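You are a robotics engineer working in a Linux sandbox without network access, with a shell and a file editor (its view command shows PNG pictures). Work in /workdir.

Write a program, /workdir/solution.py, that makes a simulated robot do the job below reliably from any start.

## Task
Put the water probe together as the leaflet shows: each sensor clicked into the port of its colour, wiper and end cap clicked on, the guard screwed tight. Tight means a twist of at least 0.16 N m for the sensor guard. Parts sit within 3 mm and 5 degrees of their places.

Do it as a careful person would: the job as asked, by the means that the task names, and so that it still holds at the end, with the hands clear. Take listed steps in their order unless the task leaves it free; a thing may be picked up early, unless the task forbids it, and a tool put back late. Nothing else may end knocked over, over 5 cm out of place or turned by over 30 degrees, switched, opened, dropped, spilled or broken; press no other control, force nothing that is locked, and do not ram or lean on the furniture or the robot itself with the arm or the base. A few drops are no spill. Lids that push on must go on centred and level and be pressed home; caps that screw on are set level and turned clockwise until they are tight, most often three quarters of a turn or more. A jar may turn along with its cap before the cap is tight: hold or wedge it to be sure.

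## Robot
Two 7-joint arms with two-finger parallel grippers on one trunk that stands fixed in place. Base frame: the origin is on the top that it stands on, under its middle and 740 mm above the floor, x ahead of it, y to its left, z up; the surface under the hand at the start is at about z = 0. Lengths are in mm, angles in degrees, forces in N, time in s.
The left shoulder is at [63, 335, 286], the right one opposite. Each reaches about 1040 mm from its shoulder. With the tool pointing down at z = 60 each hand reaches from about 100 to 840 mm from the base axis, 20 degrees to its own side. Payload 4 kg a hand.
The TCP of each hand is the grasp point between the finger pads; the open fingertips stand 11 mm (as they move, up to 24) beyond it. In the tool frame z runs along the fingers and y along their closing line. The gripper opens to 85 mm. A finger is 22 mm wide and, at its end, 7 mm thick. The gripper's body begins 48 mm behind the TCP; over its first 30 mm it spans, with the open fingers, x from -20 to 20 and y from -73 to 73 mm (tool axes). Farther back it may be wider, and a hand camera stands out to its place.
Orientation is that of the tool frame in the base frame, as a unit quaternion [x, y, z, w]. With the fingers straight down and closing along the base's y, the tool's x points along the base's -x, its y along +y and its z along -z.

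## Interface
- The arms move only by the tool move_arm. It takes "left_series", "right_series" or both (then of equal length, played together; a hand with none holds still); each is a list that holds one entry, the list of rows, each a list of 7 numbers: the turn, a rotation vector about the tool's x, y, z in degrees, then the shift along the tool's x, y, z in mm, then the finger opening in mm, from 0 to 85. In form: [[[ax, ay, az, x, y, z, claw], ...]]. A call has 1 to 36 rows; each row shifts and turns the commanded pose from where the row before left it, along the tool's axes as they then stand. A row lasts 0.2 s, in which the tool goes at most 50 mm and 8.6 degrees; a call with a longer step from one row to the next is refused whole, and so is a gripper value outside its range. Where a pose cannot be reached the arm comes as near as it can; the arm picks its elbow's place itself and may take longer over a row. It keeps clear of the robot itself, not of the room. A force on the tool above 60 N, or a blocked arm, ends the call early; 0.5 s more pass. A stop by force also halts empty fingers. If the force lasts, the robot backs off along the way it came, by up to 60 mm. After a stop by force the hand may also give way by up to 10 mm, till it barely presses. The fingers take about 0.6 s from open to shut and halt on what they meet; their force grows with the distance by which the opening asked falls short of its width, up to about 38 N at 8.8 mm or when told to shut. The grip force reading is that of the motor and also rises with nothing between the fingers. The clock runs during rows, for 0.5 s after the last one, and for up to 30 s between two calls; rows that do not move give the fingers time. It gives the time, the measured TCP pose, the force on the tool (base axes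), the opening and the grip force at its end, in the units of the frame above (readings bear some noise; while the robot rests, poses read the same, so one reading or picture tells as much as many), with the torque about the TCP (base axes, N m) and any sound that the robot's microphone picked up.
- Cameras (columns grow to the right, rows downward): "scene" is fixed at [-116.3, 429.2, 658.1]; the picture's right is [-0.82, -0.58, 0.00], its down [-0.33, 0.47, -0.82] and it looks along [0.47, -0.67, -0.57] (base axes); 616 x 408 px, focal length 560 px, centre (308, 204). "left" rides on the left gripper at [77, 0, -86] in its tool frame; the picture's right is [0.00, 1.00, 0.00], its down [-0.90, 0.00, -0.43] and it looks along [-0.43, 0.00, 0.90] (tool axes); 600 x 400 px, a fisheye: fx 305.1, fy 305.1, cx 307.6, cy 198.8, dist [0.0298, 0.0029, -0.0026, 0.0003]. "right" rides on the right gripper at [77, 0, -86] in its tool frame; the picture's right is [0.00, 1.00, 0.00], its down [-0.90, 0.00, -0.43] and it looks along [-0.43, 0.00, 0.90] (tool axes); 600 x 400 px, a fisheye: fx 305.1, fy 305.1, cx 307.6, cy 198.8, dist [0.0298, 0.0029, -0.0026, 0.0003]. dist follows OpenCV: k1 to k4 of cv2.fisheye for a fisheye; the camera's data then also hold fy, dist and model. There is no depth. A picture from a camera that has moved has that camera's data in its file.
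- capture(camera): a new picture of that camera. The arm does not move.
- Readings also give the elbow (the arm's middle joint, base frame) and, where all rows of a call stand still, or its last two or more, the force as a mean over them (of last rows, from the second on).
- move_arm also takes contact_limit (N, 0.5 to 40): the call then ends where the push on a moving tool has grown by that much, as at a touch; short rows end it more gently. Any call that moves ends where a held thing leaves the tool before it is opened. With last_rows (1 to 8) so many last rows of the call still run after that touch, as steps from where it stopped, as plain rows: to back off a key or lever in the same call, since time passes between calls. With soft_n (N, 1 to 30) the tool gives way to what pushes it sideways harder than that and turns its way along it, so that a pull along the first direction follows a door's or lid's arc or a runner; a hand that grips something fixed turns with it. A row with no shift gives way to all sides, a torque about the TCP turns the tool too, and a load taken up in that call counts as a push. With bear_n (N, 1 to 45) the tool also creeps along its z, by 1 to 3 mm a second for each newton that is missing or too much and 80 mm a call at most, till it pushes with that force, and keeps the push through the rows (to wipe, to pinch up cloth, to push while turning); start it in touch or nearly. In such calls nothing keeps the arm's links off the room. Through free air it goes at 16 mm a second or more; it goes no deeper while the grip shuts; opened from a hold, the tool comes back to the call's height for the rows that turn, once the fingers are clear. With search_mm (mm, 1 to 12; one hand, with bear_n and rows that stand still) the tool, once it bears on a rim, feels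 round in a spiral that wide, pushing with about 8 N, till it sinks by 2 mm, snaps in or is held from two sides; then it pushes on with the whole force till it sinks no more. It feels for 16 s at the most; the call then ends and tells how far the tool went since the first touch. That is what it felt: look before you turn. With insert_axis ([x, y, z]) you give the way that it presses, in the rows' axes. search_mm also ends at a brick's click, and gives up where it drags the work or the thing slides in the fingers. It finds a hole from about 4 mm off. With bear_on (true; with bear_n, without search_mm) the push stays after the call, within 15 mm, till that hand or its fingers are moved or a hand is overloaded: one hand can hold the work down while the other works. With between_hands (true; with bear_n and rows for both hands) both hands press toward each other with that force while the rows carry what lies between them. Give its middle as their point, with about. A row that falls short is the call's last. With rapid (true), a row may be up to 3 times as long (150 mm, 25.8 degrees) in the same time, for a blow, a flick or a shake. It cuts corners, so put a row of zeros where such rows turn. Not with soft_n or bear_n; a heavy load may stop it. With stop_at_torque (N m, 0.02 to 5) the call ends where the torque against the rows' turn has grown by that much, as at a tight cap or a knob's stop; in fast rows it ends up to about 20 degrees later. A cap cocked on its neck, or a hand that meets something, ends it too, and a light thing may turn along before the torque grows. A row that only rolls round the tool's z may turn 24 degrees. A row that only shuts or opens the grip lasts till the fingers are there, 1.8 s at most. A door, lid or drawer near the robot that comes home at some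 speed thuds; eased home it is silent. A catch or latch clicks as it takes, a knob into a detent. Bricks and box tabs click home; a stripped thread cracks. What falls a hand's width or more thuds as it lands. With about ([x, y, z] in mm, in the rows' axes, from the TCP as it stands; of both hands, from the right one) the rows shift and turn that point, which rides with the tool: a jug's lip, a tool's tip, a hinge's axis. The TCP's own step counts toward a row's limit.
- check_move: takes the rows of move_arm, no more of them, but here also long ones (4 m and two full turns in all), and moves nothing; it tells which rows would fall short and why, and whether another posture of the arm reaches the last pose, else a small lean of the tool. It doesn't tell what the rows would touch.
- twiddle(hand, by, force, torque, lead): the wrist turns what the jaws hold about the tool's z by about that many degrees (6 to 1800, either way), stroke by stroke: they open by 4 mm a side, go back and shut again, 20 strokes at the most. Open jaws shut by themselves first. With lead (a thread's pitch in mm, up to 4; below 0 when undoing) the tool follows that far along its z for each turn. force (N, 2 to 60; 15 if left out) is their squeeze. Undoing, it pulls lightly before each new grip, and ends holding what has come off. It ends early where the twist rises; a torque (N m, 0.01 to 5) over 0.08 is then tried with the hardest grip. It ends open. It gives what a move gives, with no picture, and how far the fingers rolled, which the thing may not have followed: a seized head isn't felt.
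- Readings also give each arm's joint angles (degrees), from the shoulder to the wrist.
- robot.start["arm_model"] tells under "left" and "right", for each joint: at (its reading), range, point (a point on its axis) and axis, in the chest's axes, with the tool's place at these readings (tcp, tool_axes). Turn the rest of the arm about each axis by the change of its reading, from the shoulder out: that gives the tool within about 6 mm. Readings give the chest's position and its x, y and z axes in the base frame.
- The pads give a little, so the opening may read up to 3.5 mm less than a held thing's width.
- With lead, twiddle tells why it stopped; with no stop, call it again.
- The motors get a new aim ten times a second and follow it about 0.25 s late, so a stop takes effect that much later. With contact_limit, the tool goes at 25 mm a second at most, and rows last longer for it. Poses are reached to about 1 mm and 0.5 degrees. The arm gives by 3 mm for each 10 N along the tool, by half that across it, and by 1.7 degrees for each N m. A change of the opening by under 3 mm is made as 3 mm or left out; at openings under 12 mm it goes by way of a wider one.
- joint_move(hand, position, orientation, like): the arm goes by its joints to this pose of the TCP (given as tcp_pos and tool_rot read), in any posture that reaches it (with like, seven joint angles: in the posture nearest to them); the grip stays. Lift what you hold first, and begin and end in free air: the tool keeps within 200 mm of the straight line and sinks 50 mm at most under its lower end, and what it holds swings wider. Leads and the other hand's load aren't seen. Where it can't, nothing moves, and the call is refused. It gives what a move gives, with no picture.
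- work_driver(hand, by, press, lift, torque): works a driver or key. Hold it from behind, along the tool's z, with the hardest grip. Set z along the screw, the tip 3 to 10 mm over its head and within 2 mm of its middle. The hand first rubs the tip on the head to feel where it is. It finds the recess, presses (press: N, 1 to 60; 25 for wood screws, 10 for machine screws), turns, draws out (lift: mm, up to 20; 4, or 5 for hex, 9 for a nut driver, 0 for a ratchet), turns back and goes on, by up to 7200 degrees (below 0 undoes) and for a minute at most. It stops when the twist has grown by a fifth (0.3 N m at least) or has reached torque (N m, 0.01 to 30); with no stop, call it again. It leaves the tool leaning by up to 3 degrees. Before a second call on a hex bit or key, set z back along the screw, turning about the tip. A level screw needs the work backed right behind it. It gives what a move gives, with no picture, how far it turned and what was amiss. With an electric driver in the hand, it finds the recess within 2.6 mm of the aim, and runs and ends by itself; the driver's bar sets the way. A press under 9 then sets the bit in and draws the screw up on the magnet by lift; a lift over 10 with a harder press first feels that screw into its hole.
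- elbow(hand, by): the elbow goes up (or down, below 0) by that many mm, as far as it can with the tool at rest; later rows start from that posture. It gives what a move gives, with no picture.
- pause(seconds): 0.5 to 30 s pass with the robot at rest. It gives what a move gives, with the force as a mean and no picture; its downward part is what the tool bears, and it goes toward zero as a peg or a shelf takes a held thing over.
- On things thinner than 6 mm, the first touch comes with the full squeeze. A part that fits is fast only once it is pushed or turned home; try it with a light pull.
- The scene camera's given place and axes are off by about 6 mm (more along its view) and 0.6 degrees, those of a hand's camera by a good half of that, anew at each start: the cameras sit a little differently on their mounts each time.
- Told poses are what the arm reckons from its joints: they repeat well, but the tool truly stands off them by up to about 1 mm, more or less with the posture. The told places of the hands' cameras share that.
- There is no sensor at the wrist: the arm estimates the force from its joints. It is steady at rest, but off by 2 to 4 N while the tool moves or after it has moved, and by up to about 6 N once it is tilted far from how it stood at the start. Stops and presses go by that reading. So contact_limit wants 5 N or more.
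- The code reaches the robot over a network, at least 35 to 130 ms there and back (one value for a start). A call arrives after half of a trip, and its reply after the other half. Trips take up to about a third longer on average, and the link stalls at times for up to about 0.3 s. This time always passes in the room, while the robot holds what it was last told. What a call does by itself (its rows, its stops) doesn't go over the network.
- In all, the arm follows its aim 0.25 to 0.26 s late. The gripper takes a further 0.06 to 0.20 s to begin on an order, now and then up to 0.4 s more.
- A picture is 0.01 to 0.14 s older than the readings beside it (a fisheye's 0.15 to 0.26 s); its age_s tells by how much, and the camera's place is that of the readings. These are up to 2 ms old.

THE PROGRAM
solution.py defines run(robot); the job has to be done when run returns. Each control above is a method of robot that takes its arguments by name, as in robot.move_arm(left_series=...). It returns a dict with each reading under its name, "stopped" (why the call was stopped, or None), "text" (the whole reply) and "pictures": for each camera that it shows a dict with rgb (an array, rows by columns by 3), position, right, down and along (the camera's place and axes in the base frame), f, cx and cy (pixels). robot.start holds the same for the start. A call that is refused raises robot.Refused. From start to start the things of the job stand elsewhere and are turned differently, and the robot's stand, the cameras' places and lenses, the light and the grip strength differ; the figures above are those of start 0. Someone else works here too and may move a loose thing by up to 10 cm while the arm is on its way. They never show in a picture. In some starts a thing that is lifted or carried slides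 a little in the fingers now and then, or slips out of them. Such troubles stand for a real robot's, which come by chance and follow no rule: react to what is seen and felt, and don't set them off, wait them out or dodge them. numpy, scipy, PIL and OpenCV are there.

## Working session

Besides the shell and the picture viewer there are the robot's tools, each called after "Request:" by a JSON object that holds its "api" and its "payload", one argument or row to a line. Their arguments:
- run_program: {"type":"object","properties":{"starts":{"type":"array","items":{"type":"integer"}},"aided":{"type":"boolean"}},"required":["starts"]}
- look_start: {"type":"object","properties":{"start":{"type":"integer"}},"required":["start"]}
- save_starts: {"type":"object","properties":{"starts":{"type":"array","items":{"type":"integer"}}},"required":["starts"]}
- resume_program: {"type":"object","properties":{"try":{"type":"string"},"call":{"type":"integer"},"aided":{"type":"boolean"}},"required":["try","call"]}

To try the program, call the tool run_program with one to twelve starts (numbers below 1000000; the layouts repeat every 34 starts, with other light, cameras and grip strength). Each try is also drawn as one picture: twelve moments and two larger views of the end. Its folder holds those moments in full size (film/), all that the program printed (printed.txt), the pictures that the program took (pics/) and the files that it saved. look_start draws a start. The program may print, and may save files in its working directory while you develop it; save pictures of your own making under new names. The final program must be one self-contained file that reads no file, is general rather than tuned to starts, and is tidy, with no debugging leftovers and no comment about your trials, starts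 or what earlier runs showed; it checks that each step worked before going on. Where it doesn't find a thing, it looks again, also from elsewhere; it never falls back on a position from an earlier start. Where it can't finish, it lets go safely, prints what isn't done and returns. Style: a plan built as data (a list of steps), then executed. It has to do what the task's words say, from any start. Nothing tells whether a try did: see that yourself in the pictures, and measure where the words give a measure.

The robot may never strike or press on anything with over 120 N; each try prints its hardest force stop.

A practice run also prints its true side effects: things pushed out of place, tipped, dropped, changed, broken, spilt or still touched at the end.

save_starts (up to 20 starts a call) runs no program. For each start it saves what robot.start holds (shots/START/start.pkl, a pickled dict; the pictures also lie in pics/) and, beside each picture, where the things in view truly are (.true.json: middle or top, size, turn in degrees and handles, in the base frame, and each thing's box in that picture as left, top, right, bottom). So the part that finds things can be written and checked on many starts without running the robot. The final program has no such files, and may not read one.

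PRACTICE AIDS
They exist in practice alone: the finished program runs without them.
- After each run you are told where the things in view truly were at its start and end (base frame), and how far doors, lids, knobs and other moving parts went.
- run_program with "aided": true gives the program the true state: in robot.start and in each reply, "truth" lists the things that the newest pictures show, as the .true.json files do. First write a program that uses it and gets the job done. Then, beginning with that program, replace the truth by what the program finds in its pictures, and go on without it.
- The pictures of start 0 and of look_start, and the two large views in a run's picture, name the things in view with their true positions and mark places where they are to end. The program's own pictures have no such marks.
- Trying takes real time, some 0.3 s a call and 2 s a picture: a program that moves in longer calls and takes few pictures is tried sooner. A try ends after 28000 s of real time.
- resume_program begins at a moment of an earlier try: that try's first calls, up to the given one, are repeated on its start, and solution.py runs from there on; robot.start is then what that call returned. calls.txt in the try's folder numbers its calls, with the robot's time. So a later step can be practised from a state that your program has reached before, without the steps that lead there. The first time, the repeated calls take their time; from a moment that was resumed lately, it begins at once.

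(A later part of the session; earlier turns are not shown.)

```bash
cd /workdir; cat src/00_head* src/10_geometry* src/15_parts* src/20_kinematics*
```

```text
"""Put the water probe together: four sensors, the wiper, the guard and the end cap."""

from contextlib import suppress
from dataclasses import dataclass
from itertools import permutations

import cv2
import numpy as np
from scipy import ndimage
from scipy.optimize import least_squares
from scipy.sparse.csgraph import csgraph_from_dense, dijkstra
from scipy.spatial.transform import Rotation

# ---------------------------------------------------------------- geometry

EX, EY, EZ = np.eye(3)
DOWN = np.diag([-1.0, 1.0, -1.0])


def unit(v):
    v = np.asarray(v, float)
    return v / np.linalg.norm(v, axis=-1, keepdims=True)


def wrap(degrees):
    return (degrees + 180.0) % 360.0 - 180.0


def angle_between(a, b):
    return float(np.degrees(np.arccos(np.clip(unit(a) @ unit(b), -1, 1))))


def turn(axis, degrees):
    """Rotation matrices about one axis, for one angle or an array of angles."""
    x, y, z = unit(axis)
    k = np.array([[0, -z, y], [z, 0, -x], [-y, x, 0]])
    a = np.radians(degrees)[..., None, None]
    return np.eye(3) + np.sin(a) * k + (1 - np.cos(a)) * (k @ k)


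def frame(rot=np.eye(3), pos=(0, 0, 0)):
    t = np.eye(4)
    t[:3, :3], t[:3, 3] = rot, pos
    return t


def shifted(t, shift):
    return frame(t[:3, :3], t[:3, 3] + shift)


def nudge(six):
    """The frame of a shift (mm) and a rotation vector (degrees)."""
    return frame(Rotation.from_rotvec(six[3:], degrees=True).as_matrix(), six[:3])


def carry(t, points):
    return np.asarray(points, float) @ t[:3, :3].T + t[:3, 3]


def axis_frame(foot, axis):
    """A frame at foot with z along axis and y level."""
    z = unit(axis)
    y = unit(np.cross(EZ, z)) if abs(z[2]) < 0.9 else unit(np.cross(z, EX))
    return frame(np.array([np.cross(y, z), y, z]).T, foot)


def between(a, b, share):
    """The frame part of the way from a to b."""
    spin = Rotation.from_matrix(a[:3, :3].T @ b[:3, :3]).as_rotvec()
    return frame(a[:3, :3] @ Rotation.from_rotvec(spin * share).as_matrix(),
                 a[:3, 3] + share * (b[:3, 3] - a[:3, 3]))


def inverse(t):
    return frame(t[:3, :3].T, -t[:3, :3].T @ t[:3, 3])


def swing(a, b):
    """The least rotation that takes direction a to direction b."""
    return Rotation.align_vectors([b], [a])[0].as_matrix()


def cone(tilt, headings):
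    """Directions that lean by tilt from straight down."""
    return turn(EZ, np.array(headings, float)) @ turn(EY, -tilt) @ -EZ


# ---------------------------------------------------------------- the kit


@dataclass(frozen=True)
class Part:
    """A turned part. Heights run along its axis from the foot, the end that goes on first."""

    name: str
    profile: tuple      # (from height, to height, radius, colour) for each section
    hold: float         # the height at which the fingers take it
    seat: float         # the height of its foot over the probe's top when it is home
    port: str = "centre"

    @property
    def length(self):
        return self.profile[-1][1]

    @property
    def held_section(self):
        return next(section for section in self.profile if section[0] <= self.hold < section[1])

    @property
    def width(self):
        return 2 * self.held_section[2]

    def solids(self, place, bars=True):
        solids = Solids()
        for low, high, radius, colour in self.profile:
            if bars or colour != "bars":
                solids.add_rod(*carry(place, [low * EZ, high * EZ]), radius, colour)
        return solids

    def balls(self, place):
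        """Balls that fill the part."""
        balls = []
        for low, high, radius, _ in self.profile:
            size = min(radius, (high - low) / 2, 8)
            ring = turn(EZ, np.arange(0, 360, 30.0)) @ EX * (radius - size) if radius > size + 1 else np.zeros((1, 3))
            for z in np.linspace(low + size, high - size, int((high - low) / size / 1.5) + 1):
                balls += [(*point, size) for point in carry(place, ring + z * EZ)]
        return np.array(balls)


def sensor(colour, head):
    profile = ((0, 12, 3.6, "gold"), (12, 20, 6, "steel"), (20, 60, 6, colour), head)
    return Part(f"{colour} sensor", profile, hold=50, seat=-12, port=colour)


RED = sensor("red", (60, 66, 5.3, "black"))
BLUE = sensor("blue", (60, 60.1, 3.5, "steel"))
GREEN = sensor("green", (60, 68, 3.5, "steel"))
YELLOW = sensor("yellow", (60, 67, 5.3, "black"))
SENSORS = (RED, BLUE, GREEN, YELLOW)
WIPER = Part("wiper", ((0, 12, 3.6, "gold"), (12, 20, 4.7, "steel"), (20, 70.5, 3.1, "steel"),
                       (70.5, 75, 10.6, "black"), (75, 84, 10.8, "white")), hold=77, seat=-12)
GUARD = Part("guard", ((0, 22, 29, "black"), (22, 74, 28, "bars"), (74, 96, 29, "black")), hold=85, seat=-13)
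CAP = Part("end cap", ((0, 7, 25.5, "orange"), (7, 18, 29, "orange")), hold=13.5, seat=76)
PARTS = (*SENSORS, WIPER, GUARD, CAP)

BOARD_HALF = (100.0, 240.0)
BOARD_TOP = 8.0
PROBE_TOP = 83.0
PORT_RADIUS = 18.0


# ---------------------------------------------------------------- the robot's shape

CAMERA = frame(np.array([[0, 1, 0], [-0.9026, 0, -0.4305], [-0.4305, 0, 0.9026]]).T, (77, 0, -86))
PAD_WIDTH = 22.0


def fingertip(opening):
    """How far the fingertips stand beyond the TCP."""
    return 24.0 - 57.0 + np.sqrt(57.0 ** 2 - ((opening - 12.0) / 2) ** 2)


def hand_balls(opening):
    """Balls (x, y, z, radius in the tool frame) that fill the hand, the fingers first."""
    h, t = opening / 2, fingertip(opening)
    finger = [(x, h + 3.5, t - z, 3.5) for x in (-7.5, 0, 7.5) for z in (3.5, 10, 17, 24, 31)]
    finger += [(x, h + y, t - 0.5, 0.5) for x in (-10.5, 10.5) for y in (0.5, 6.5)]
    finger += [(x, h + 8, t - z, 5) for x in (-4, 4) for z in (12, 20, 28)]
    outer = np.array([56 + opening / 8, -62 - opening / 4.5])
    for x in (-6, 6):
        finger += [(x, h + 9, t - 40, 9), (x, h + 23, t - 47, 11), (x, *outer, 13),
                   (x, *(outer + (h + 23, t - 47)) / 2, 13), (x, h / 2 + 11, t / 2 - 52, 13)]
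    finger = np.array(finger)
    body = [(0, y, -67, 21) for y in (-24, -8, 8, 24)] + [(0, y, -90, 26) for y in (-20, 20)]
    body += [(0, 0, z, 43) for z in (-120, -150, -185, -220, -255)]
    body += [(-42, y, z, 19) for y in (-8, 8) for z in (-90, -108)]
    body += [(84, 0, -95, 22), (55, 0, -112, 12)] + [(63, y, -151, 23) for y in (-27, 0, 27)]
    return np.vstack([finger, finger * (1, -1, 1, 1), body])


class Kinematics:
    """Forward and inverse kinematics of one arm, whose axes at zero are upright and level in turn."""

    def __init__(self, model, chest):
        self.limits = np.array(model["range"], float)
        self.points = np.array(model["point"], float) + chest
        self.axes = unit(model["axis"])
        self.tcp = np.array(model["tcp"], float) + chest
        self.tool = np.array(model["tool_axes"], float).T
        points, tools, axes = self.forward(-np.array([model["at"]], float))
        self.points, self.axes = points[0], np.round(axes[0])
        self.tcp, self.tool = tools[0, :3, 3], np.round(tools[0, :3, :3])
        self.signs = self.axes.sum(axis=1)
        self.shoulder = np.array([*self.points[0, :2], self.points[1, 2]])

    def forward(self, q):
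        """Joint points, tool frames and joint axes for an array of postures."""
        rot = np.tile(np.eye(3), (len(q), 1, 1))
        shift = np.zeros((len(q), 3))
        points, axes = [], []
        for i in range(7):
            points.append(rot @ self.points[i] + shift)
            axes.append(rot @ self.axes[i])
            rot = rot @ turn(self.axes[i], q[:, i])
            shift = points[-1] - rot @ self.points[i]
        tools = np.tile(np.eye(4), (len(q), 1, 1))
        tools[:, :3, :3], tools[:, :3, 3] = rot @ self.tool, rot @ self.tcp + shift
        return np.stack(points, 1), tools, np.stack(axes, 1)

    def inverse(self, tool, twists):
        """Postures for a tool frame: four for each angle of joint 3, NaN where there is none."""
        p, rot = self.points, tool[:3, :3]
        upper, fore = p[3, 2] - p[1, 2], p[5, 2] - p[3, 2]
        out, back = p[2, 1] - p[0, 1], p[5, 1] - p[2, 1]
        w = tool[:3, 3] - rot[:, 2] * (self.tcp[2] - p[5, 2]) - self.shoulder
        t3 = np.radians(twists * self.signs[2])
        a, b = 2 * upper * fore, 2 * out * fore * np.sin(t3)
        c = w @ w - upper ** 2 - fore ** 2 - out ** 2 - back ** 2 - 2 * out * back * np.cos(t3)
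        result = []
        with np.errstate(invalid="ignore"):
            t4 = np.arctan2(b, a) + np.arccos(c / np.hypot(a, b))
            vx = fore * np.sin(t4) * np.cos(t3) - back * np.sin(t3)
            vy = fore * np.sin(t4) * np.sin(t3) + back * np.cos(t3) + out
            vz = upper + fore * np.cos(t4)
            for side in (1, -1):
                ux = side * np.sqrt(w[0] ** 2 + w[1] ** 2 - vy ** 2)
                t1 = np.arctan2(w[1], w[0]) - np.arctan2(vy, ux)
                t2 = np.arctan2(ux, w[2]) - np.arctan2(vx, vz)
                arm = np.degrees([t1, t2, t3, t4])
                m = turn(EZ, arm[0]) @ turn(EY, arm[1]) @ turn(EZ, arm[2]) @ turn(EY, arm[3])
                m = m.transpose(0, 2, 1) @ rot @ self.tool.T
                for flip in (1, -1):
                    wrist = np.degrees([np.arctan2(flip * m[:, 1, 2], flip * m[:, 0, 2]),
                                        flip * np.arccos(np.clip(m[:, 2, 2], -1, 1)),
                                        np.arctan2(flip * m[:, 2, 1], -flip * m[:, 2, 0])])
                    result.append(wrap(np.vstack([arm, wrist]).T * self.signs))
        return np.vstack(result)

    def margin(self, q):
        """Degrees left to the nearest joint limit (the elbow's count three times, as it sets the reach)."""
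        left = np.minimum(q - self.limits[:, 0], self.limits[:, 1] - q) * (1, 1, 1, 3, 1, 1, 1)
        return np.nan_to_num(left.min(axis=-1), nan=-99)

    def link_balls(self, points):
        """Balls along the upper arm and the forearm, for an array of joint points."""
        share = np.linspace(0, 1, 8)[None, 1:, None]
        upper = points[:, 1:2] + share * (points[:, 3:4] - points[:, 1:2])
        fore = points[:, 3:4] + share * (points[:, 5:6] - points[:, 3:4])
        return np.concatenate([upper, fore], 1), np.array([52.0] * 5 + [58, 64, 56, 52, 48, 46, 46, 48, 52])
```

```bash
cd /workdir; cat src/30_solids* src/40_arm*
```

```text
# ---------------------------------------------------------------- what the arms keep clear of


class Solids:
    """Boxes and cylinders, each given by the frame of its middle and its half sizes."""

    def __init__(self, boxes=(), cylinders=(), colours=()):
        self.boxes, self.cylinders, self.colours = list(boxes), list(cylinders), list(colours)

    def __add__(self, other):
        return Solids(self.boxes + other.boxes, self.cylinders + other.cylinders, self.colours + other.colours)

    def moved(self, motion):
        boxes, cylinders = ([(motion @ t, half) for t, half in group] for group in (self.boxes, self.cylinders))
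        return Solids(boxes, cylinders, self.colours)

    def add_box(self, base, low, high):
        low, high = np.array(low, float), np.array(high, float)
        self.boxes.append((base @ frame(pos=(low + high) / 2), (high - low) / 2))

    def add_rod(self, a, b, radius, colour=None):
        a, b = np.array(a, float), np.array(b, float)
        self.colours.append(colour)
        self.cylinders.append((axis_frame((a + b) / 2, b - a), (radius, np.linalg.norm(b - a) / 2)))

    def gap(self, centres, radii):
        """The least distance to any solid for each set of balls [sets, balls, 3]; below 0 inside."""
        flat = centres.reshape(-1, 3).T.astype(np.float32)
        least = np.full(flat.shape[1], 1e4, np.float32)
        for t, half in self.boxes + self.cylinders:
            rot = t[:3, :3].T.astype(np.float32)
            local = np.abs(rot @ flat - (rot @ t[:3, 3].astype(np.float32))[:, None])
            if len(half) == 2:
                local = np.array([np.sqrt(local[0] ** 2 + local[1] ** 2), local[2]])
            local -= np.array(half, np.float32)[:, None]
            outside = np.sqrt((np.maximum(local, 0) ** 2).sum(axis=0))
            np.minimum(least, outside + np.minimum(local.max(axis=0), 0), out=least)
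        return (least.reshape(centres.shape[:-1]) - radii).min(axis=-1)

    def gap_at(self, tools, balls):
        """The least distance of balls that ride with the tool, for each tool frame."""
        tools = np.asarray(tools)
        centres = balls[:, :3] @ tools[:, :3, :3].transpose(0, 2, 1) + tools[:, None, :3, 3]
        return self.gap(centres, balls[:, 3])

    def hit(self, origin, rays):
        """For each ray, the distance to the first solid and that solid's index (cylinders first; -1 for none)."""
        nearest, index = np.full(rays.shape[:-1], np.inf), np.full(rays.shape[:-1], -1)
        for i, (t, half) in enumerate(self.cylinders + self.boxes):
            start, along = (origin - t[:3, 3]) @ t[:3, :3], rays @ t[:3, :3] + 1e-9
            flat, size = (slice(2, 3), half[1]) if len(half) == 2 else (slice(0, 3), half)
            middle, reach = -start[flat] / along[..., flat], np.abs(size / along[..., flat])
            enter, leave = (middle - reach).max(axis=-1), (middle + reach).min(axis=-1)
            if len(half) == 2:
                square = (along[..., :2] ** 2).sum(axis=-1)
                middle = -(along[..., :2] @ start[:2]) / square
                chord = middle ** 2 - (start[:2] @ start[:2] - half[0] ** 2) / square
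                reach = np.sign(chord) * np.sqrt(np.abs(chord))
                enter, leave = np.maximum(enter, middle - reach), np.minimum(leave, middle + reach)
            first = (enter < leave) & (enter > 0) & (enter < nearest)
            nearest[first], index[first] = enter[first], i
        return nearest, index


def trunk():
    """The camera mast between the arms."""
    solids = Solids()
    solids.add_rod((0, 0, 0), (0, 0, 95), 55)
    solids.add_box(frame(), (-115, -35, 75), (90, 35, 110))
    solids.add_rod((0, 0, 90), (-215, 0, 900), 26)
    solids.add_box(frame(), (-290, -110, 780), (-60, 110, 1050))
    return solids


# ---------------------------------------------------------------- moving an arm


class Setback(Exception):
    """A step did not work out and may be tried again."""


class Arm:
    """One arm: its readings, its moves and the planning of its postures and paths."""

    TWISTS = np.arange(-168.0, 169.0, 8.0)

    def __init__(self, robot, side, state):
        self.robot, self.side, self.state = robot, side, state
        self.kin = Kinematics(robot.start["arm_model"][side], np.array(robot.start["chest position"]))
        self.opening = float(np.clip(self.read("gripper_width"), 0, 85))
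        self.other = None
        self.rest = self.posture
        self.load = np.zeros((0, 4))
        self.mount = np.eye(4)
        self.calibrated = False
        self.clicks = 0

    def read(self, name):
        return np.array(self.state[f"{self.side}_{name}"], float)

    @property
    def tool(self):
        return frame(Rotation.from_quat(self.read("tool_rot")).as_matrix(), self.read("tcp_pos"))

    @property
    def posture(self):
        return self.read("joint angles")

    def call(self, control, **arguments):
        try:
            reply = getattr(self.robot, control)(**arguments)
        except self.robot.Refused as refusal:
            raise Setback(f"{control} was refused: {refusal}") from None
        self.state.update(reply)
        self.clicks += "snap" in str(reply.get("heard"))
        trace(self, control, arguments, reply)  # DEV
        return reply

    def capture(self):
        view = View(self.call("capture", camera=self.side)["pictures"][self.side], self)
        trace_view(view)  # DEV
        return view

    def rows_to(self, goal, step):
        """Rows for a straight move to a tool frame, at step mm a row."""
        start = self.tool
        spin = Rotation.from_matrix(start[:3, :3].T @ goal[:3, :3]).as_rotvec(degrees=True)
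        shift = goal[:3, 3] - start[:3, 3]
        count = int(np.clip(np.ceil(max(np.linalg.norm(shift) / step, np.linalg.norm(spin) / 5)), 1, 34))
        return [[*spin / count, *between(start, goal, i / count)[:3, :3].T @ shift / count, self.opening]
                for i in range(count)]

    def play(self, rows, **options):
        rows = [[float(value) for value in row] for row in rows]
        return self.call("move_arm", **{f"{self.side}_series": [rows]}, **options)

    def still(self, count):
        return [[0, 0, 0, 0, 0, 0, self.opening]] * count

    def slide(self, goal, step=20.0, **options):
        return self.play(self.rows_to(goal, step), **options)

    def rise(self, height, step=12.0):
        return self.slide(shifted(self.tool, height * EZ), step)

    def feel(self, goal, step):
        """Go straight to a tool frame, unless something is touched first. Tells whether that happened."""
        return bool(self.slide(goal, step, contact_limit=6)["stopped"])

    def settle(self, goal):
        """Go to a tool frame through free air, and take out what error is left."""
        for _ in range(3):
            self.feel(goal, 4)
            if np.linalg.norm((goal - self.tool)[:2, 3]) < 0.5:
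                break

    def set_opening(self, opening):
        self.opening = float(opening)
        return self.play(self.still(2))

    def holds(self, part):
        return self.opening == 0 and abs(self.read("gripper_width") - part.width) < 4

    def solids(self, posture):
        """The trunk and this arm in a posture, as an obstacle for the other arm."""
        points, tool = (values[0] for values in self.kin.forward(posture[None])[:2])
        solids = trunk() + self.column()
        for a, b, radius in ((points[1], points[3], 62), (points[3], points[5], 56), (points[5], tool[:3, 3], 50)):
            solids.add_rod(a - 50 * unit(b - a), b + 50 * unit(b - a), radius)
        solids.add_box(tool, (-56, -78, -175), (105, 78, 25))
        return solids

    def column(self):
        solids = Solids()
        foot = self.kin.shoulder * (1, 1, 0)
        solids.add_rod(foot, foot + 200 * EZ, 52)
        solids.add_rod(foot + 200 * EZ, self.kin.shoulder + 50 * EZ, 68)
        return solids

    def link_gap(self, q, room, others):
        """Clearance of the links from the room, and of the whole arm from the robot itself."""
        points, tools, _ = self.kin.forward(q)
        centres, radii = self.kin.link_balls(points)
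        gap = np.minimum((room + others).gap(centres, radii), self.column().gap(centres[:, 7:], radii[7:]))
        hand = np.array([(0, -35, -40, 55), (0, 35, -40, 55), (0, 0, -100, 60), (70, 0, -100, 35),
                         (55, 0, -150, 50), (0, 0, -170, 45), (0, 0, -240, 45)], float)
        gap = np.minimum(gap, (others + self.column()).gap_at(tools, hand))
        held = hand[:, :3] @ tools[:, :3, :3].transpose(0, 2, 1) + tools[:, None, :3, 3]
        apart = np.linalg.norm(held[:, :, None] - centres[:, None, :5], axis=-1) - hand[:, 3:] - radii[:5]
        return np.minimum(gap, apart.min(axis=(1, 2)))

    def best_posture(self, tools, room, near=None):
        """The cost and the posture at the first of these tool frames from which all are reached."""
        q = np.array([self.kin.inverse(tool, self.TWISTS) for tool in tools])
        margin = self.kin.margin(q).min(axis=0)
        sweep = np.nan_to_num(np.abs(q - q[0]), nan=999).max(axis=(0, 2))
        usable = (margin > 5) & (sweep < 70)
        if not usable.any():
            return np.inf, None
        q, margin, sweep = q[:, usable], margin[usable], sweep[usable]
        gap = self.link_gap(q.reshape(-1, 7), room, self.other.solids(self.other.rest)).reshape(len(tools), -1).min(axis=0)
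        elbow = self.kin.forward(q[-1])[0][:, 3, 2]
        travel = np.abs(q[0] - (self.posture if near is None else near))
        cost = (np.maximum(30 - margin, 0) + np.maximum(60 - gap, 0) / 2 + np.maximum(560 - elbow, 0) / 12
                + np.maximum(22 - np.abs(q[:, :, 5]).min(axis=0), 0) / 2 + np.maximum(35 - q[:, :, 3].min(axis=0), 0)
                + sweep / 8 + travel.max(axis=1) / 14 + travel.sum(axis=1) / 60)
        cost[gap < 15] = np.inf
        best = np.argmin(cost)
        return cost[best], q[0, best]

    def clearance(self, q, room):
        """The least gap of the arm, the hand and its load, and the tool's place, for each posture."""
        tools = self.kin.forward(q)[1]
        balls = np.vstack([hand_balls(np.clip(self.read("gripper_width"), 0, 85)), self.load])
        links = self.link_gap(q, room, self.other.solids(self.other.posture))
        return np.minimum(room.gap_at(tools, balls), links), tools[:, :3, 3]

    def path_cost(self, a, b, room, spare):
        """The cost of the straight way between two postures; infinite where it comes too near anything."""
        span = np.abs(b - a).max()
        q = a + np.linspace(0, 1, int(span / 2.5) + 2)[:, None] * (b - a)
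        gap, tcp = self.clearance(q, room)
        if (gap < spare(q)).any():
            return np.inf
        way = np.linalg.norm(np.diff(tcp, axis=0), axis=1)
        return span / 2 + (way * self.height_cost(tcp[1:, 2])).sum()

    def height_cost(self, z):
        """The cost of a millimetre of way: a load is carried low."""
        return (1 + np.maximum(z - 180, 0) / (60 if len(self.load) else 400)) / 5

    def waypoints(self, ends, spread, random):
        """Postures over the straight way between two others, and some scattered about it."""
        tools = self.kin.forward(ends)[1]
        found = []
        for share in (0, 0.2, 0.4, 0.6, 0.8, 1):
            middle = ends[0] + share * (ends[1] - ends[0])
            turned = self.kin.forward(middle[None])[1][0]
            for rise in (15, 40, 80, 140):
                straight = shifted(between(*tools, share), rise * EZ)
                for tool in (straight, frame(turned[:3, :3], straight[:3, 3]))[:1 + (0 < share < 1)]:
                    q = self.kin.inverse(tool, self.TWISTS)
                    away = np.where(self.kin.margin(q) > 5, np.abs(q - middle).sum(axis=1), np.inf)
                    found += [q[np.argmin(away)]] if away.min() < np.inf else []
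        scattered = ends[0] + random.uniform(0, 1, (900, 1)) * (ends[1] - ends[0])
        scattered += random.normal(0, spread, (900, 7)) * random.uniform(0.3, 1, (900, 1))
        scattered = scattered[self.kin.margin(scattered) > 6]
        tcp = self.kin.forward(scattered)[1][:, :3, 3]
        detour = np.linalg.norm(tcp[:, None] - tools[:, :3, 3], axis=-1).sum(axis=1)
        return np.vstack([*found, scattered[np.argsort(detour)[:350]]])

    def plan_path(self, goal, room):
        """Postures from the present one to goal with free straight ways between them."""
        ends = np.array([self.posture, goal])
        end_gaps = self.clearance(ends, room)[0]

        def spare(q):
            return np.minimum((end_gaps - 2 + np.abs(q[:, None] - ends).max(axis=2) * 0.6).min(axis=1), 24)

        direct = self.path_cost(*ends, room, spare)
        if direct < 150:
            return [goal]
        random = np.random.default_rng(0)
        for spread in (20, 45, 75, 110):
            nodes = self.waypoints(ends, spread, random)
            nodes = np.vstack([ends, nodes[self.clearance(nodes, room)[0] > spare(nodes) + 4]])
            cost, path = self.search(nodes, room, spare)
            if min(cost, direct) < np.inf:
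                return path if cost < direct else [goal]
        raise Setback(f"the {self.side} arm finds no free way")

    def search(self, nodes, room, spare):
        """The cheapest way from the first node to the second; ways are checked only as they are needed."""
        tcp = self.kin.forward(nodes)[1][:, :3, 3]
        span = np.abs(nodes[:, None] - nodes).max(axis=2)
        costs = span / 2 + np.linalg.norm(tcp[:, None] - tcp, axis=2) * self.height_cost((tcp[:, None, 2] + tcp[:, 2]) / 2)
        costs = 1.25 * costs + 8
        near = np.argsort(np.argsort(costs, axis=1), axis=1) < 14
        costs[~(near | near.T)] = np.inf
        checked = set()
        while len(checked) < 350:
            totals, before = dijkstra(csgraph_from_dense(costs, null_value=np.inf), indices=1, return_predecessors=True)
            if totals[0] == np.inf:
                break
            way = [0]
            while way[-1] != 1:
                way.append(before[way[-1]])
            fresh = [(i, j) for i, j in zip(way, way[1:]) if (i, j) not in checked]
            if not fresh:
                return self.straighten(list(nodes[way]), room, spare)
            for i, j in fresh:
                checked |= {(i, j), (j, i)}
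                costs[i, j] = costs[j, i] = self.path_cost(nodes[i], nodes[j], room, spare) + 8
        return np.inf, None

    def straighten(self, path, room, spare):
        """The cost and the postures of the cheapest way that leaves out postures of a path."""
        best = [(0.0, [])]
        for j in range(1, len(path)):
            best.append(min(((best[i][0] + self.path_cost(path[i], path[j], room, spare) + 8, best[i][1] + [path[j]])
                             for i in range(j)), key=lambda way: way[0]))
        return best[-1]

    def travel(self, goal, room):
        """Go to a posture through free air, in short joint moves."""
        if goal is None:
            raise Setback(f"the {self.side} arm does not reach there")
        start = self.posture
        for via in self.plan_path(goal, room):
            count = int(np.abs(via - start).max() / 60) + 1
            for i in range(1, count + 1):
                q = start + (via - start) * i / count
                tool = self.kin.forward(q[None])[1][0]
                reply = self.call("joint_move", hand=self.side, position=tool[:3, 3].tolist(), like=q.tolist(),
                                  orientation=Rotation.from_matrix(tool[:3, :3]).as_quat().tolist())
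                if reply["stopped"]:
                    raise Setback(f"the {self.side} arm was stopped: {reply['stopped']}")
            start = via
```

```bash
cd /workdir; cat src/50_view* src/53_fit* src/55_find*
```

```text
# ---------------------------------------------------------------- pictures


HUES = {"red": (0, 13, 0.42), "orange": (24, 15, 0.45), "gold": (39, 14, 0.35), "yellow": (49, 14, 0.42),
        "green": (128, 42, 0.28), "blue": (226, 22, 0.36)}      # hue, its spread, least saturation


def ramp(value, low, high):
    return np.clip((value - low) / (high - low), 0, 1)


def hue_of(rgb):
    r, g, b = np.moveaxis(rgb, -1, 0)
    return np.degrees(np.arctan2(1.732 * (g - b), 2 * r - g - b))


def likeness(rgb, colour):
    """From 0 to 1, how well balanced pixels suit a colour."""
    top = rgb.max(axis=-1)
    saturation = (top - rgb.min(axis=-1)) / (top + 0.06)
    if colour in HUES:
        hue, spread, least = HUES[colour]
        off = np.abs(wrap(hue_of(rgb) - hue))
        return ramp(off, 1.4 * spread, 0.7 * spread) * ramp(saturation, least - 0.1, least + 0.1)
    plain = ramp(saturation, 0.42, 0.28)
    return plain * {"black": ramp(top, 0.55, 0.33), "white": ramp(top, 0.55, 0.95)}.get(colour, 1.0)


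class View:
    """A picture, balanced so that its lighter plain pixels are white, with its camera.
    A hand camera's place is corrected by its arm's mount, and its fingers are masked."""

    def __init__(self, picture, arm=None):
        self.picture, self.arm = picture, arm
        self.rgb = picture["rgb"].astype(np.float32)
        pixels = self.rgb[::4, ::4].reshape(-1, 3)
        light = pixels.min(axis=1)
        self.rgb /= np.median(pixels[light >= np.median(light)], axis=0) + 1
        axes = Rotation.from_matrix(np.array([picture[name] for name in ("right", "down", "along")]).T)
        self.told = frame(axes.as_matrix(), picture["position"])
        self.focal = np.array([picture["f"], picture.get("fy", picture["f"])])
        self.centre = np.array([picture["cx"], picture["cy"]])
        self.dist = picture.get("dist")
        self.open = np.zeros(self.rgb.shape[:2], np.float32)
        self.open[3:-3, 3:-3] = 1
        if arm:
            self.mask_hand(float(np.clip(arm.read("gripper_width"), 0, 85)))

    def mask_hand(self, opening):
        camera, h, t = CAMERA @ self.arm.mount, opening / 2, fingertip(opening)
        margin = 0.5 if self.arm.calibrated else 3.5
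        fingers = [[(x, y, z) for x in (-11, 11) for y, z in outline] for outline in (
            [(h - margin, t + margin), (h + 8 + margin, t + margin), (h - margin, t - 38), (h + 17, t - 38)],
            [(h - 3, t - 34), (h + 34, t - 34), (h / 2 + 80, -70), (h / 2 - 3, -62)])]
        palm = [(x, y, z) for x in (-20, 20) for y in (-45, 45) for z in (-46, -80)]
        for corners in [palm] + fingers + [np.array(finger) * (1, -1, 1) for finger in fingers]:
            hull = cv2.convexHull(self.project(corners, camera).astype(np.int32))
            cv2.fillConvexPoly(self.open, hull, 0)
        rows, columns = np.indices(self.open.shape)
        self.open[np.hypot(columns - self.centre[0], rows - self.centre[1]) > 1.1 * self.focal[0]] = 0

    @property
    def camera(self):
        return self.told @ self.arm.mount if self.arm else self.told

    def bend(self, angle):
        """The distance from the picture's centre, in focal lengths, of a ray at this angle."""
        if self.dist is None:
            return np.tan(np.minimum(angle, 1.5))
        return angle * np.polyval([*self.dist[::-1], 1.0], angle ** 2)

    def project(self, points, camera=None):
        camera = self.camera if camera is None else camera
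        local = (np.asarray(points, float) - camera[:3, 3]) @ camera[:3, :3]
        radius = np.hypot(local[..., 0], local[..., 1]) + 1e-9
        scale = self.bend(np.minimum(np.arctan2(radius, local[..., 2]), 1.6)) / radius
        return self.centre + self.focal * local[..., :2] * scale[..., None]

    def rays(self, pixels):
        flat = (np.asarray(pixels, float) - self.centre) / self.focal
        radius = np.linalg.norm(flat, axis=-1, keepdims=True) + 1e-9
        table = np.linspace(0, 1.45, 600)
        angle = np.interp(radius, self.bend(table), table)
        return np.concatenate([np.sin(angle) * flat / radius, np.cos(angle)], -1) @ self.camera[:3, :3].T

    @staticmethod
    def sample(image, pixels):
        """The image at a grid of pixel places [rows, columns, 2]; zero outside."""
        return cv2.remap(image, pixels.astype(np.float32), None, cv2.INTER_LINEAR)


class Patch:
    """A level grid of points, for looking at a picture as if from straight above."""

    def __init__(self, low, high, z, step):
        self.step = step
        x, y = np.meshgrid(np.arange(low[0], high[0], step), np.arange(low[1], high[1], step), indexing="ij")
        self.points = np.stack([x, y, np.full(x.shape, float(z))], -1)

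    def of(self, view):
        return view.sample(view.rgb, view.project(self.points))

    def seen(self, view, blocks):
        """From 0 to 1, where the view shows the grid, with no solid in the way."""
        origin, coarse = view.camera[:3, 3], self.points[::3, ::3]
        free = blocks.hit(origin, unit(coarse - origin))[0] > np.linalg.norm(coarse - origin, axis=-1)
        free = cv2.resize(free.astype(np.float32), self.points.shape[1::-1])
        return free * view.sample(view.open, view.project(self.points))

    def offsets(self, reach):
        """The x and y offsets over a square kernel."""
        line = np.arange(-int(reach / self.step), int(reach / self.step) + 1) * self.step
        return np.meshgrid(line, line, indexing="ij")

    def peak(self, score):
        """The point of the highest score, between grid points, and that score."""
        i, j = np.unravel_index(np.argmax(score[1:-1, 1:-1]), np.array(score.shape) - 2)
        point, middle = self.points[i + 1, j + 1].copy(), score[i + 1, j + 1]
        for k, (a, b) in enumerate([(score[i, j + 1], score[i + 2, j + 1]), (score[i + 1, j], score[i + 1, j + 2])]):
            point[k] += self.step * np.clip(0.5 * (a - b) / min(a + b - 2 * middle, -1e-9), -1, 1)
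        return point, float(middle)


def mean_over(image, mask):
    """At each place, the mean of the image over the mask centred there."""
    kernel = mask.astype(np.float32)
    return cv2.filter2D(image, -1, kernel / kernel.sum(), borderType=cv2.BORDER_CONSTANT)


# ---------------------------------------------------------------- fitting outlines to pictures


def outline(view, shape, blocks):
    """Points on the outlines of a shape's cylinders that a view shows, with their
    pixels, the outward directions in the picture, and the colours inside."""
    origin = view.camera[:3, 3]
    points, tangents, owners = [], [], []
    for i, (t, (radius, half)) in enumerate(shape.cylinders):
        eye = carry(inverse(t), origin)
        spacing = 3.5 * np.linalg.norm(eye) / view.focal[0]
        spokes = turn(EZ, np.linspace(0, 360, int(np.clip(6.3 * radius / spacing, 12, 90)), endpoint=False)) @ EX
        local = [(radius * spokes + end * EZ, np.cross(EZ, spokes)) for end in (-half, half)]
        if np.hypot(*eye[:2]) > radius and half > spacing / 2:
            heights = np.linspace(-half, half, int(2 * half / spacing) + 3)[1:-1, None] * EZ
            for spoke in turn(EZ, np.degrees(np.arccos(radius / np.hypot(*eye[:2]))) * np.array([1, -1])) @ unit(eye * (1, 1, 0)):
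                local.append((radius * spoke + heights, np.tile(EZ, (len(heights), 1))))
        for where, along in local:
            points.append(carry(t, where))
            tangents.append(along @ t[:3, :3].T)
            owners += [i] * len(where)
    points, tangents, owners = np.vstack(points), np.vstack(tangents), np.array(owners)
    pixels = view.project(points)
    normals = unit(view.project(points + 0.1 * tangents) - pixels + 1e-9) @ np.array([[0, 1], [-1, 0]])
    scene = shape + blocks
    distance, index = scene.hit(origin, view.rays(np.array([pixels + 1.2 * normals, pixels - 1.2 * normals])))
    flipped = index[0] == owners
    normals[flipped] *= -1
    distance, beyond = np.where(flipped, distance[1], distance[0]), np.where(flipped, index[1], index[0])
    names = np.array(scene.colours + [None] * (len(scene.boxes) + 1))
    colours = names[owners]
    keep = (flipped != (index[1] == owners)) & (distance > np.linalg.norm(points - origin, axis=1) - 3)
    keep &= (names[beyond] != colours) | (distance > np.linalg.norm(points - origin, axis=1) + 12)
    keep &= view.sample(view.open, (pixels + 1.5 * normals)[None])[0] > 0.9
    return points[keep], pixels[keep], normals[keep], colours[keep]


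def edge_strengths(view, pixels, normals, colours, reach):
    """For each outline point, how well an edge of its colour shows at each half pixel along its normal."""
    steps = np.arange(-2 * reach - 5, 2 * reach + 6)[None, :, None] / 2
    line = pixels[:, None] + steps * normals[:, None]
    across = normals[:, None] @ np.array([[0, 1.2], [-1.2, 0]])
    rgb = sum(view.sample(view.rgb, line + k * across) for k in (-1, 0, 1)) / 3
    light = ndimage.uniform_filter1d(rgb.max(axis=2), 15, axis=1)[:, 5:-5]
    change = np.linalg.norm(rgb[:, 7:-3] - rgb[:, 3:-7], axis=2) / (light + 0.25)
    strength = change / (change + 0.1) * (change / (ndimage.maximum_filter1d(change, 9, axis=1) + 1e-6)) ** 3
    inside, outside = rgb[:, :-10], rgb[:, 10:]
    for colour in set(colours):
        rows = colours == colour
        gate = likeness(inside[rows], "steel" if colour == "white" else colour)
        if colour in HUES:
            gate *= 1 - 0.8 * likeness(outside[rows], colour)
        elif colour == "black":
            gate *= outside[rows].sum(axis=2) > inside[rows].sum(axis=2)
        strength[rows] *= gate * (0.7 if colour in ("steel", "white") else 1.0)
    return strength * (view.sample(view.open, line[:, 5:-5]) > 0.9)


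def fit(shape, pivot, spread, views, blocks):
    """Move a shape, given in its pivot frame, so that its outline suits the views. The spread is how far
    the pivot may be off along and about its axes (mm, degrees). Returns the new pivot and the support, 0 to 1."""
    spread, found = np.array(spread, float), np.zeros(6)
    random, support = np.random.default_rng(0), 0.0
    for reach, width in ((26, 1.0), (10, 0.35), (4, 0.0), (3, 0.0)):
        place = pivot @ nudge(found * spread)
        motions = [pivot @ nudge((found + 0.01 * e) * spread) @ inverse(place) for e in np.eye(6)]
        slopes, tables = [], []
        for view in views:
            points, pixels, normals, colours = outline(view, shape.moved(place), blocks)
            if len(points):
                slopes.append(np.stack([((view.project(carry(m, points)) - pixels) * normals).sum(axis=1) * 100 for m in motions], 1))
                tables.append(edge_strengths(view, pixels, normals, colours, reach))
        if sum(map(len, tables)) < 12:
            return pivot, 0.0
        slopes, table = np.vstack(slopes), np.vstack(tables)
        step = rough_step(slopes, table, found, width, random) if width else np.zeros(6)
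        step, support = fine_step(slopes, table, found, step)
        found += step
    return pivot @ nudge(found * spread), support


def rough_step(slopes, table, found, width, random):
    """The best of many random steps, drawn ever closer round the better ones."""
    mean, scatter, rows = np.zeros(6), np.eye(6) * width * 1.2, np.arange(len(table))
    for _ in range(7):
        steps = mean + random.normal(size=(700, 6)) @ scatter
        steps[0] = mean
        offsets = 2 * steps @ slopes.T
        blur = np.clip(np.median(offsets.std(axis=0)) / 4, 1.5, 6)
        soft = np.pad(ndimage.gaussian_filter1d(ndimage.maximum_filter1d(table, 2 * int(blur) + 1), blur), ((0, 0), (1, 1)))
        columns = np.clip(np.rint(offsets + soft.shape[1] // 2), 0, soft.shape[1] - 1).astype(int)
        score = soft[rows, columns].mean(axis=1) - 0.004 * ((found + steps) ** 2).sum(axis=1)
        best = steps[np.argsort(-score)[:40]]
        mean, scatter = best[:10].mean(axis=0), np.linalg.cholesky(np.cov(best.T) * 1.3 + 1e-8 * np.eye(6)).T
    return mean


def fine_step(slopes, table, found, step):
    """Least squares to the nearest edges, and the mean strength of the edges that are met."""
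    offsets = (np.arange(table.shape[1]) - table.shape[1] // 2) / 2
    for sigma in (2.0, 1.5, 1.2, 1.0, 1.0, 1.0):
        near = table * np.exp(-0.5 * ((offsets - (slopes @ step)[:, None]) / sigma) ** 2)
        weights, targets = near.max(axis=1), near @ offsets / (near.sum(axis=1) + 1e-9)
        targets += 0.5 * (targets - slopes @ step)
        step = np.linalg.solve(slopes.T * weights @ slopes + np.eye(6), slopes.T * weights @ targets - found)
    return step, float(weights.mean())
# ---------------------------------------------------------------- finding things


def turned_offsets(patch, reach, degrees):
    """Kernel offsets along and across a heading."""
    x, y = patch.offsets(reach)
    c, s = np.cos(np.radians(degrees)), np.sin(np.radians(degrees))
    return x * c + y * s, y * c - x * s


def find_board(views, blocks, patch, yaws):
    """The frame of the grey board, by its four edges against the lighter, warmer table; and how well they show."""
    slopes = []
    for view in views:
        logs = np.log(cv2.GaussianBlur(patch.of(view), (0, 0), 1.0) + 0.05)
        grey = logs[..., 2] - logs[..., 0] - 0.35 * logs[..., 1]
        seen = cv2.erode(patch.seen(view, blocks), np.ones((5, 5))) > 0.9
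        slopes.append(np.stack(np.gradient(grey), -1) * seen[..., None] / 0.035)
    best = (None, -np.inf)
    for yaw in yaws:
        offsets, axes = turned_offsets(patch, 265, yaw), turn(EZ, yaw)[:2, :2].T.astype(np.float32)
        score = 0
        for k in (0, 1):
            for side in (1, -1):
                shown = np.max([np.tanh(-side * slope @ axes[k]).clip(0) for slope in slopes], axis=0)
                edge = (np.abs(offsets[k] - side * BOARD_HALF[k]) < patch.step) & (np.abs(offsets[1 - k]) < BOARD_HALF[1 - k])
                score += mean_over(shown, edge) * (0.3, 0.2)[k]
        point, value = patch.peak(score)
        if value > best[1]:
            best = (frame(turn(EZ, yaw), point * (1, 1, 0)), value)
    return best


def port_points(probe):
    return carry(probe, turn(EZ, 45 + 90 * np.arange(4.0)) @ EX * PORT_RADIUS)


def find_ports(view, probe, reach):
    """The pixels and the hues of the four coloured rings on the probe's top, or None."""
    middle = probe[:3, 3]
    patch = Patch(middle - reach - 30, middle + reach + 30, middle[2], 0.5)
    rgb = patch.of(view)
    chroma, radius = np.ptp(rgb, axis=2), np.hypot(*patch.offsets(10))
    ring = (radius > 5.3) & (radius < 7.4)
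    rings = mean_over(chroma, ring) - mean_over(chroma, (radius > 8) & (radius < 9.5)) / 2 - mean_over(chroma, (radius > 3) & (radius < 4.8)) / 2
    wide, best = ndimage.maximum_filter(rings, 5), (-np.inf, None)
    for yaw in np.arange(-45, 45, 3.0):
        offsets = (port_points(probe @ frame(turn(EZ, yaw))) - middle)[:, :2]
        scores = np.array([np.roll(wide, -np.rint(offset / patch.step).astype(int), (0, 1)) for offset in offsets])
        point, value = patch.peak(scores.min(axis=0) + scores.mean(axis=0))
        if value > best[0]:
            best = (value, point[:2] + offsets)
    peaks = [patch.peak(np.where(np.linalg.norm(patch.points[..., :2] - guess, axis=2) < 3.5, rings, 0)) for guess in best[1]]
    if min(value for _, value in peaks) < 0.05:
        return None
    tints = mean_over(rgb, ring)
    tints = [tints[tuple(np.rint((point - patch.points[0, 0])[:2] / patch.step).astype(int))] for point, _ in peaks]
    return view.project([point for point, _ in peaks]), hue_of(np.array(tints))


def calibrate(sightings, probe):
    """The camera's mount, the probe's frame and the misfit in pixels, from the ports' pixels in several views."""
    def misfit(x):
        points = port_points(probe @ nudge([*x[6:9], 0, 0, x[9]]))
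        pixels = [(view.project(points, view.told @ nudge(x[:6])) - seen).ravel() / 0.6 for view, seen in sightings]
        return np.concatenate([*pixels, x[:3] / 3, x[3:6] / 0.35, [x[8] / 0.7]])

    x = least_squares(misfit, np.zeros(10)).x
    return nudge(x[:6]), probe @ nudge([*x[6:9], 0, 0, x[9]]), 0.6 * np.sqrt((misfit(x)[:-7] ** 2).mean())


def colour_maps(views, blocks, patch, colours):
    """For each colour, its likeness over a level patch, taken most from the views that stand right above."""
    maps, total = dict.fromkeys(colours, 0.0), 1e-4
    for view in views:
        way = view.camera[:3, 3] - patch.points
        distance = np.linalg.norm(way, axis=2)
        weight = (patch.seen(view, blocks) * (way[..., 2] / distance) ** 6 * (300 / distance) ** 2).astype(np.float32)
        rgb, total = patch.of(view), total + weight
        for colour in colours:
            if colour in ("steel", "white"):
                light = np.log(rgb[..., 1] + 0.1)
                like = ramp(np.abs(light - cv2.blur(light, (9, 9))), 0.02, 0.15) * likeness(rgb, "steel")
            else:
                like = likeness(rgb, colour)
            maps[colour] = maps[colour] + weight * like.astype(np.float32)
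    return {colour: like / total for colour, like in maps.items()}


def lying_guesses(part, views, blocks, low, high):
    """The score and the frame of the places where the part may lie on its side."""
    sections = [section for section in part.profile if section[1] - section[0] > 2]
    patch = Patch(low, high, BOARD_TOP / 2 + max(part.width / 2 - 3, 6), 3.0 if part is GUARD else 1.5)
    maps = colour_maps(views, blocks, patch, {section[3].replace("bars", "black") for section in sections})
    guesses = []
    for heading in np.arange(0, 360, 7.5):
        along, across = turned_offsets(patch, part.length / 2 + part.width / 2 + 8, heading)
        along, across, score, total = along + part.length / 2, np.abs(across), 0, 0
        for colour, like in maps.items():
            mine = [section for section in sections if section[3].replace("bars", "black") == colour]
            inside, near = (np.any([(along > a - grow) & (along < b + grow) & (across < radius + grow)
                                    for a, b, radius, _ in mine], axis=0) for grow in (0, 7))
            weight = 2 if colour in HUES else 1
            score, total = score + weight * (mean_over(like, inside) - mean_over(like, near & ~inside)).clip(0) ** 0.5, total + weight
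        axis = turn(EZ, heading) @ EX
        point, value = patch.peak(score / total)
        guesses.append((value, axis_frame(point - part.length / 2 * axis, axis)))
    return guesses


def standing_guess(part, views, blocks, low, high):
    """The score and the frame of the place where the part most likely stands upright."""
    a, b, radius, colour = max(part.profile, key=lambda section: (section[3] in HUES, section[1] - section[0]))
    score, colour = 0, colour.replace("bars", "black")
    heights = [b] if part is CAP else np.linspace(a, b, 7)[1::2] if part in SENSORS else [20, part.length - 12]
    for height in heights:
        patch = Patch(low, high, BOARD_TOP + height, 3.0 if radius > 20 else 1.5)
        like, distance = colour_maps(views, blocks, patch, [colour])[colour], np.hypot(*patch.offsets(radius + 10))
        score += mean_over(like, distance < radius) - mean_over(like, (distance > radius + 2) & (distance < radius + 10))
    point, value = patch.peak(score / len(heights))
    return value, frame(pos=(*point[:2], BOARD_TOP))


def ribs_down(place, views):
    """The guard's frame, turned over if need be, so that its foot is the ribbed ring with the thread."""
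    angles = np.arange(0, 360, 1.0)
    spokes = turn(EZ, angles) @ EX
    energy = np.zeros(2)
    for view in views:
        facing = (spokes @ unit(carry(inverse(place), view.camera[:3, 3]) * (1, 1, 0))) > 0.55
        for end, heights in enumerate((np.arange(5, 18.0), GUARD.length - np.arange(5, 18.0))):
            pixels = view.project(carry(place, GUARD.width / 2 * spokes + heights[:, None, None] * EZ))
            light = np.log(view.sample(view.rgb, pixels).mean(axis=(0, 2)) + 0.05)
            ripple = ndimage.gaussian_filter1d(light, 1, mode="wrap") - ndimage.gaussian_filter1d(light, 4, mode="wrap")
            energy[end] += np.median(np.abs(ripple[facing]))
    note("ribs", energy * 100)  # DEV
    return place if energy[0] > energy[1] else place @ frame(turn(EY, 180.0), GUARD.length * EZ)
```

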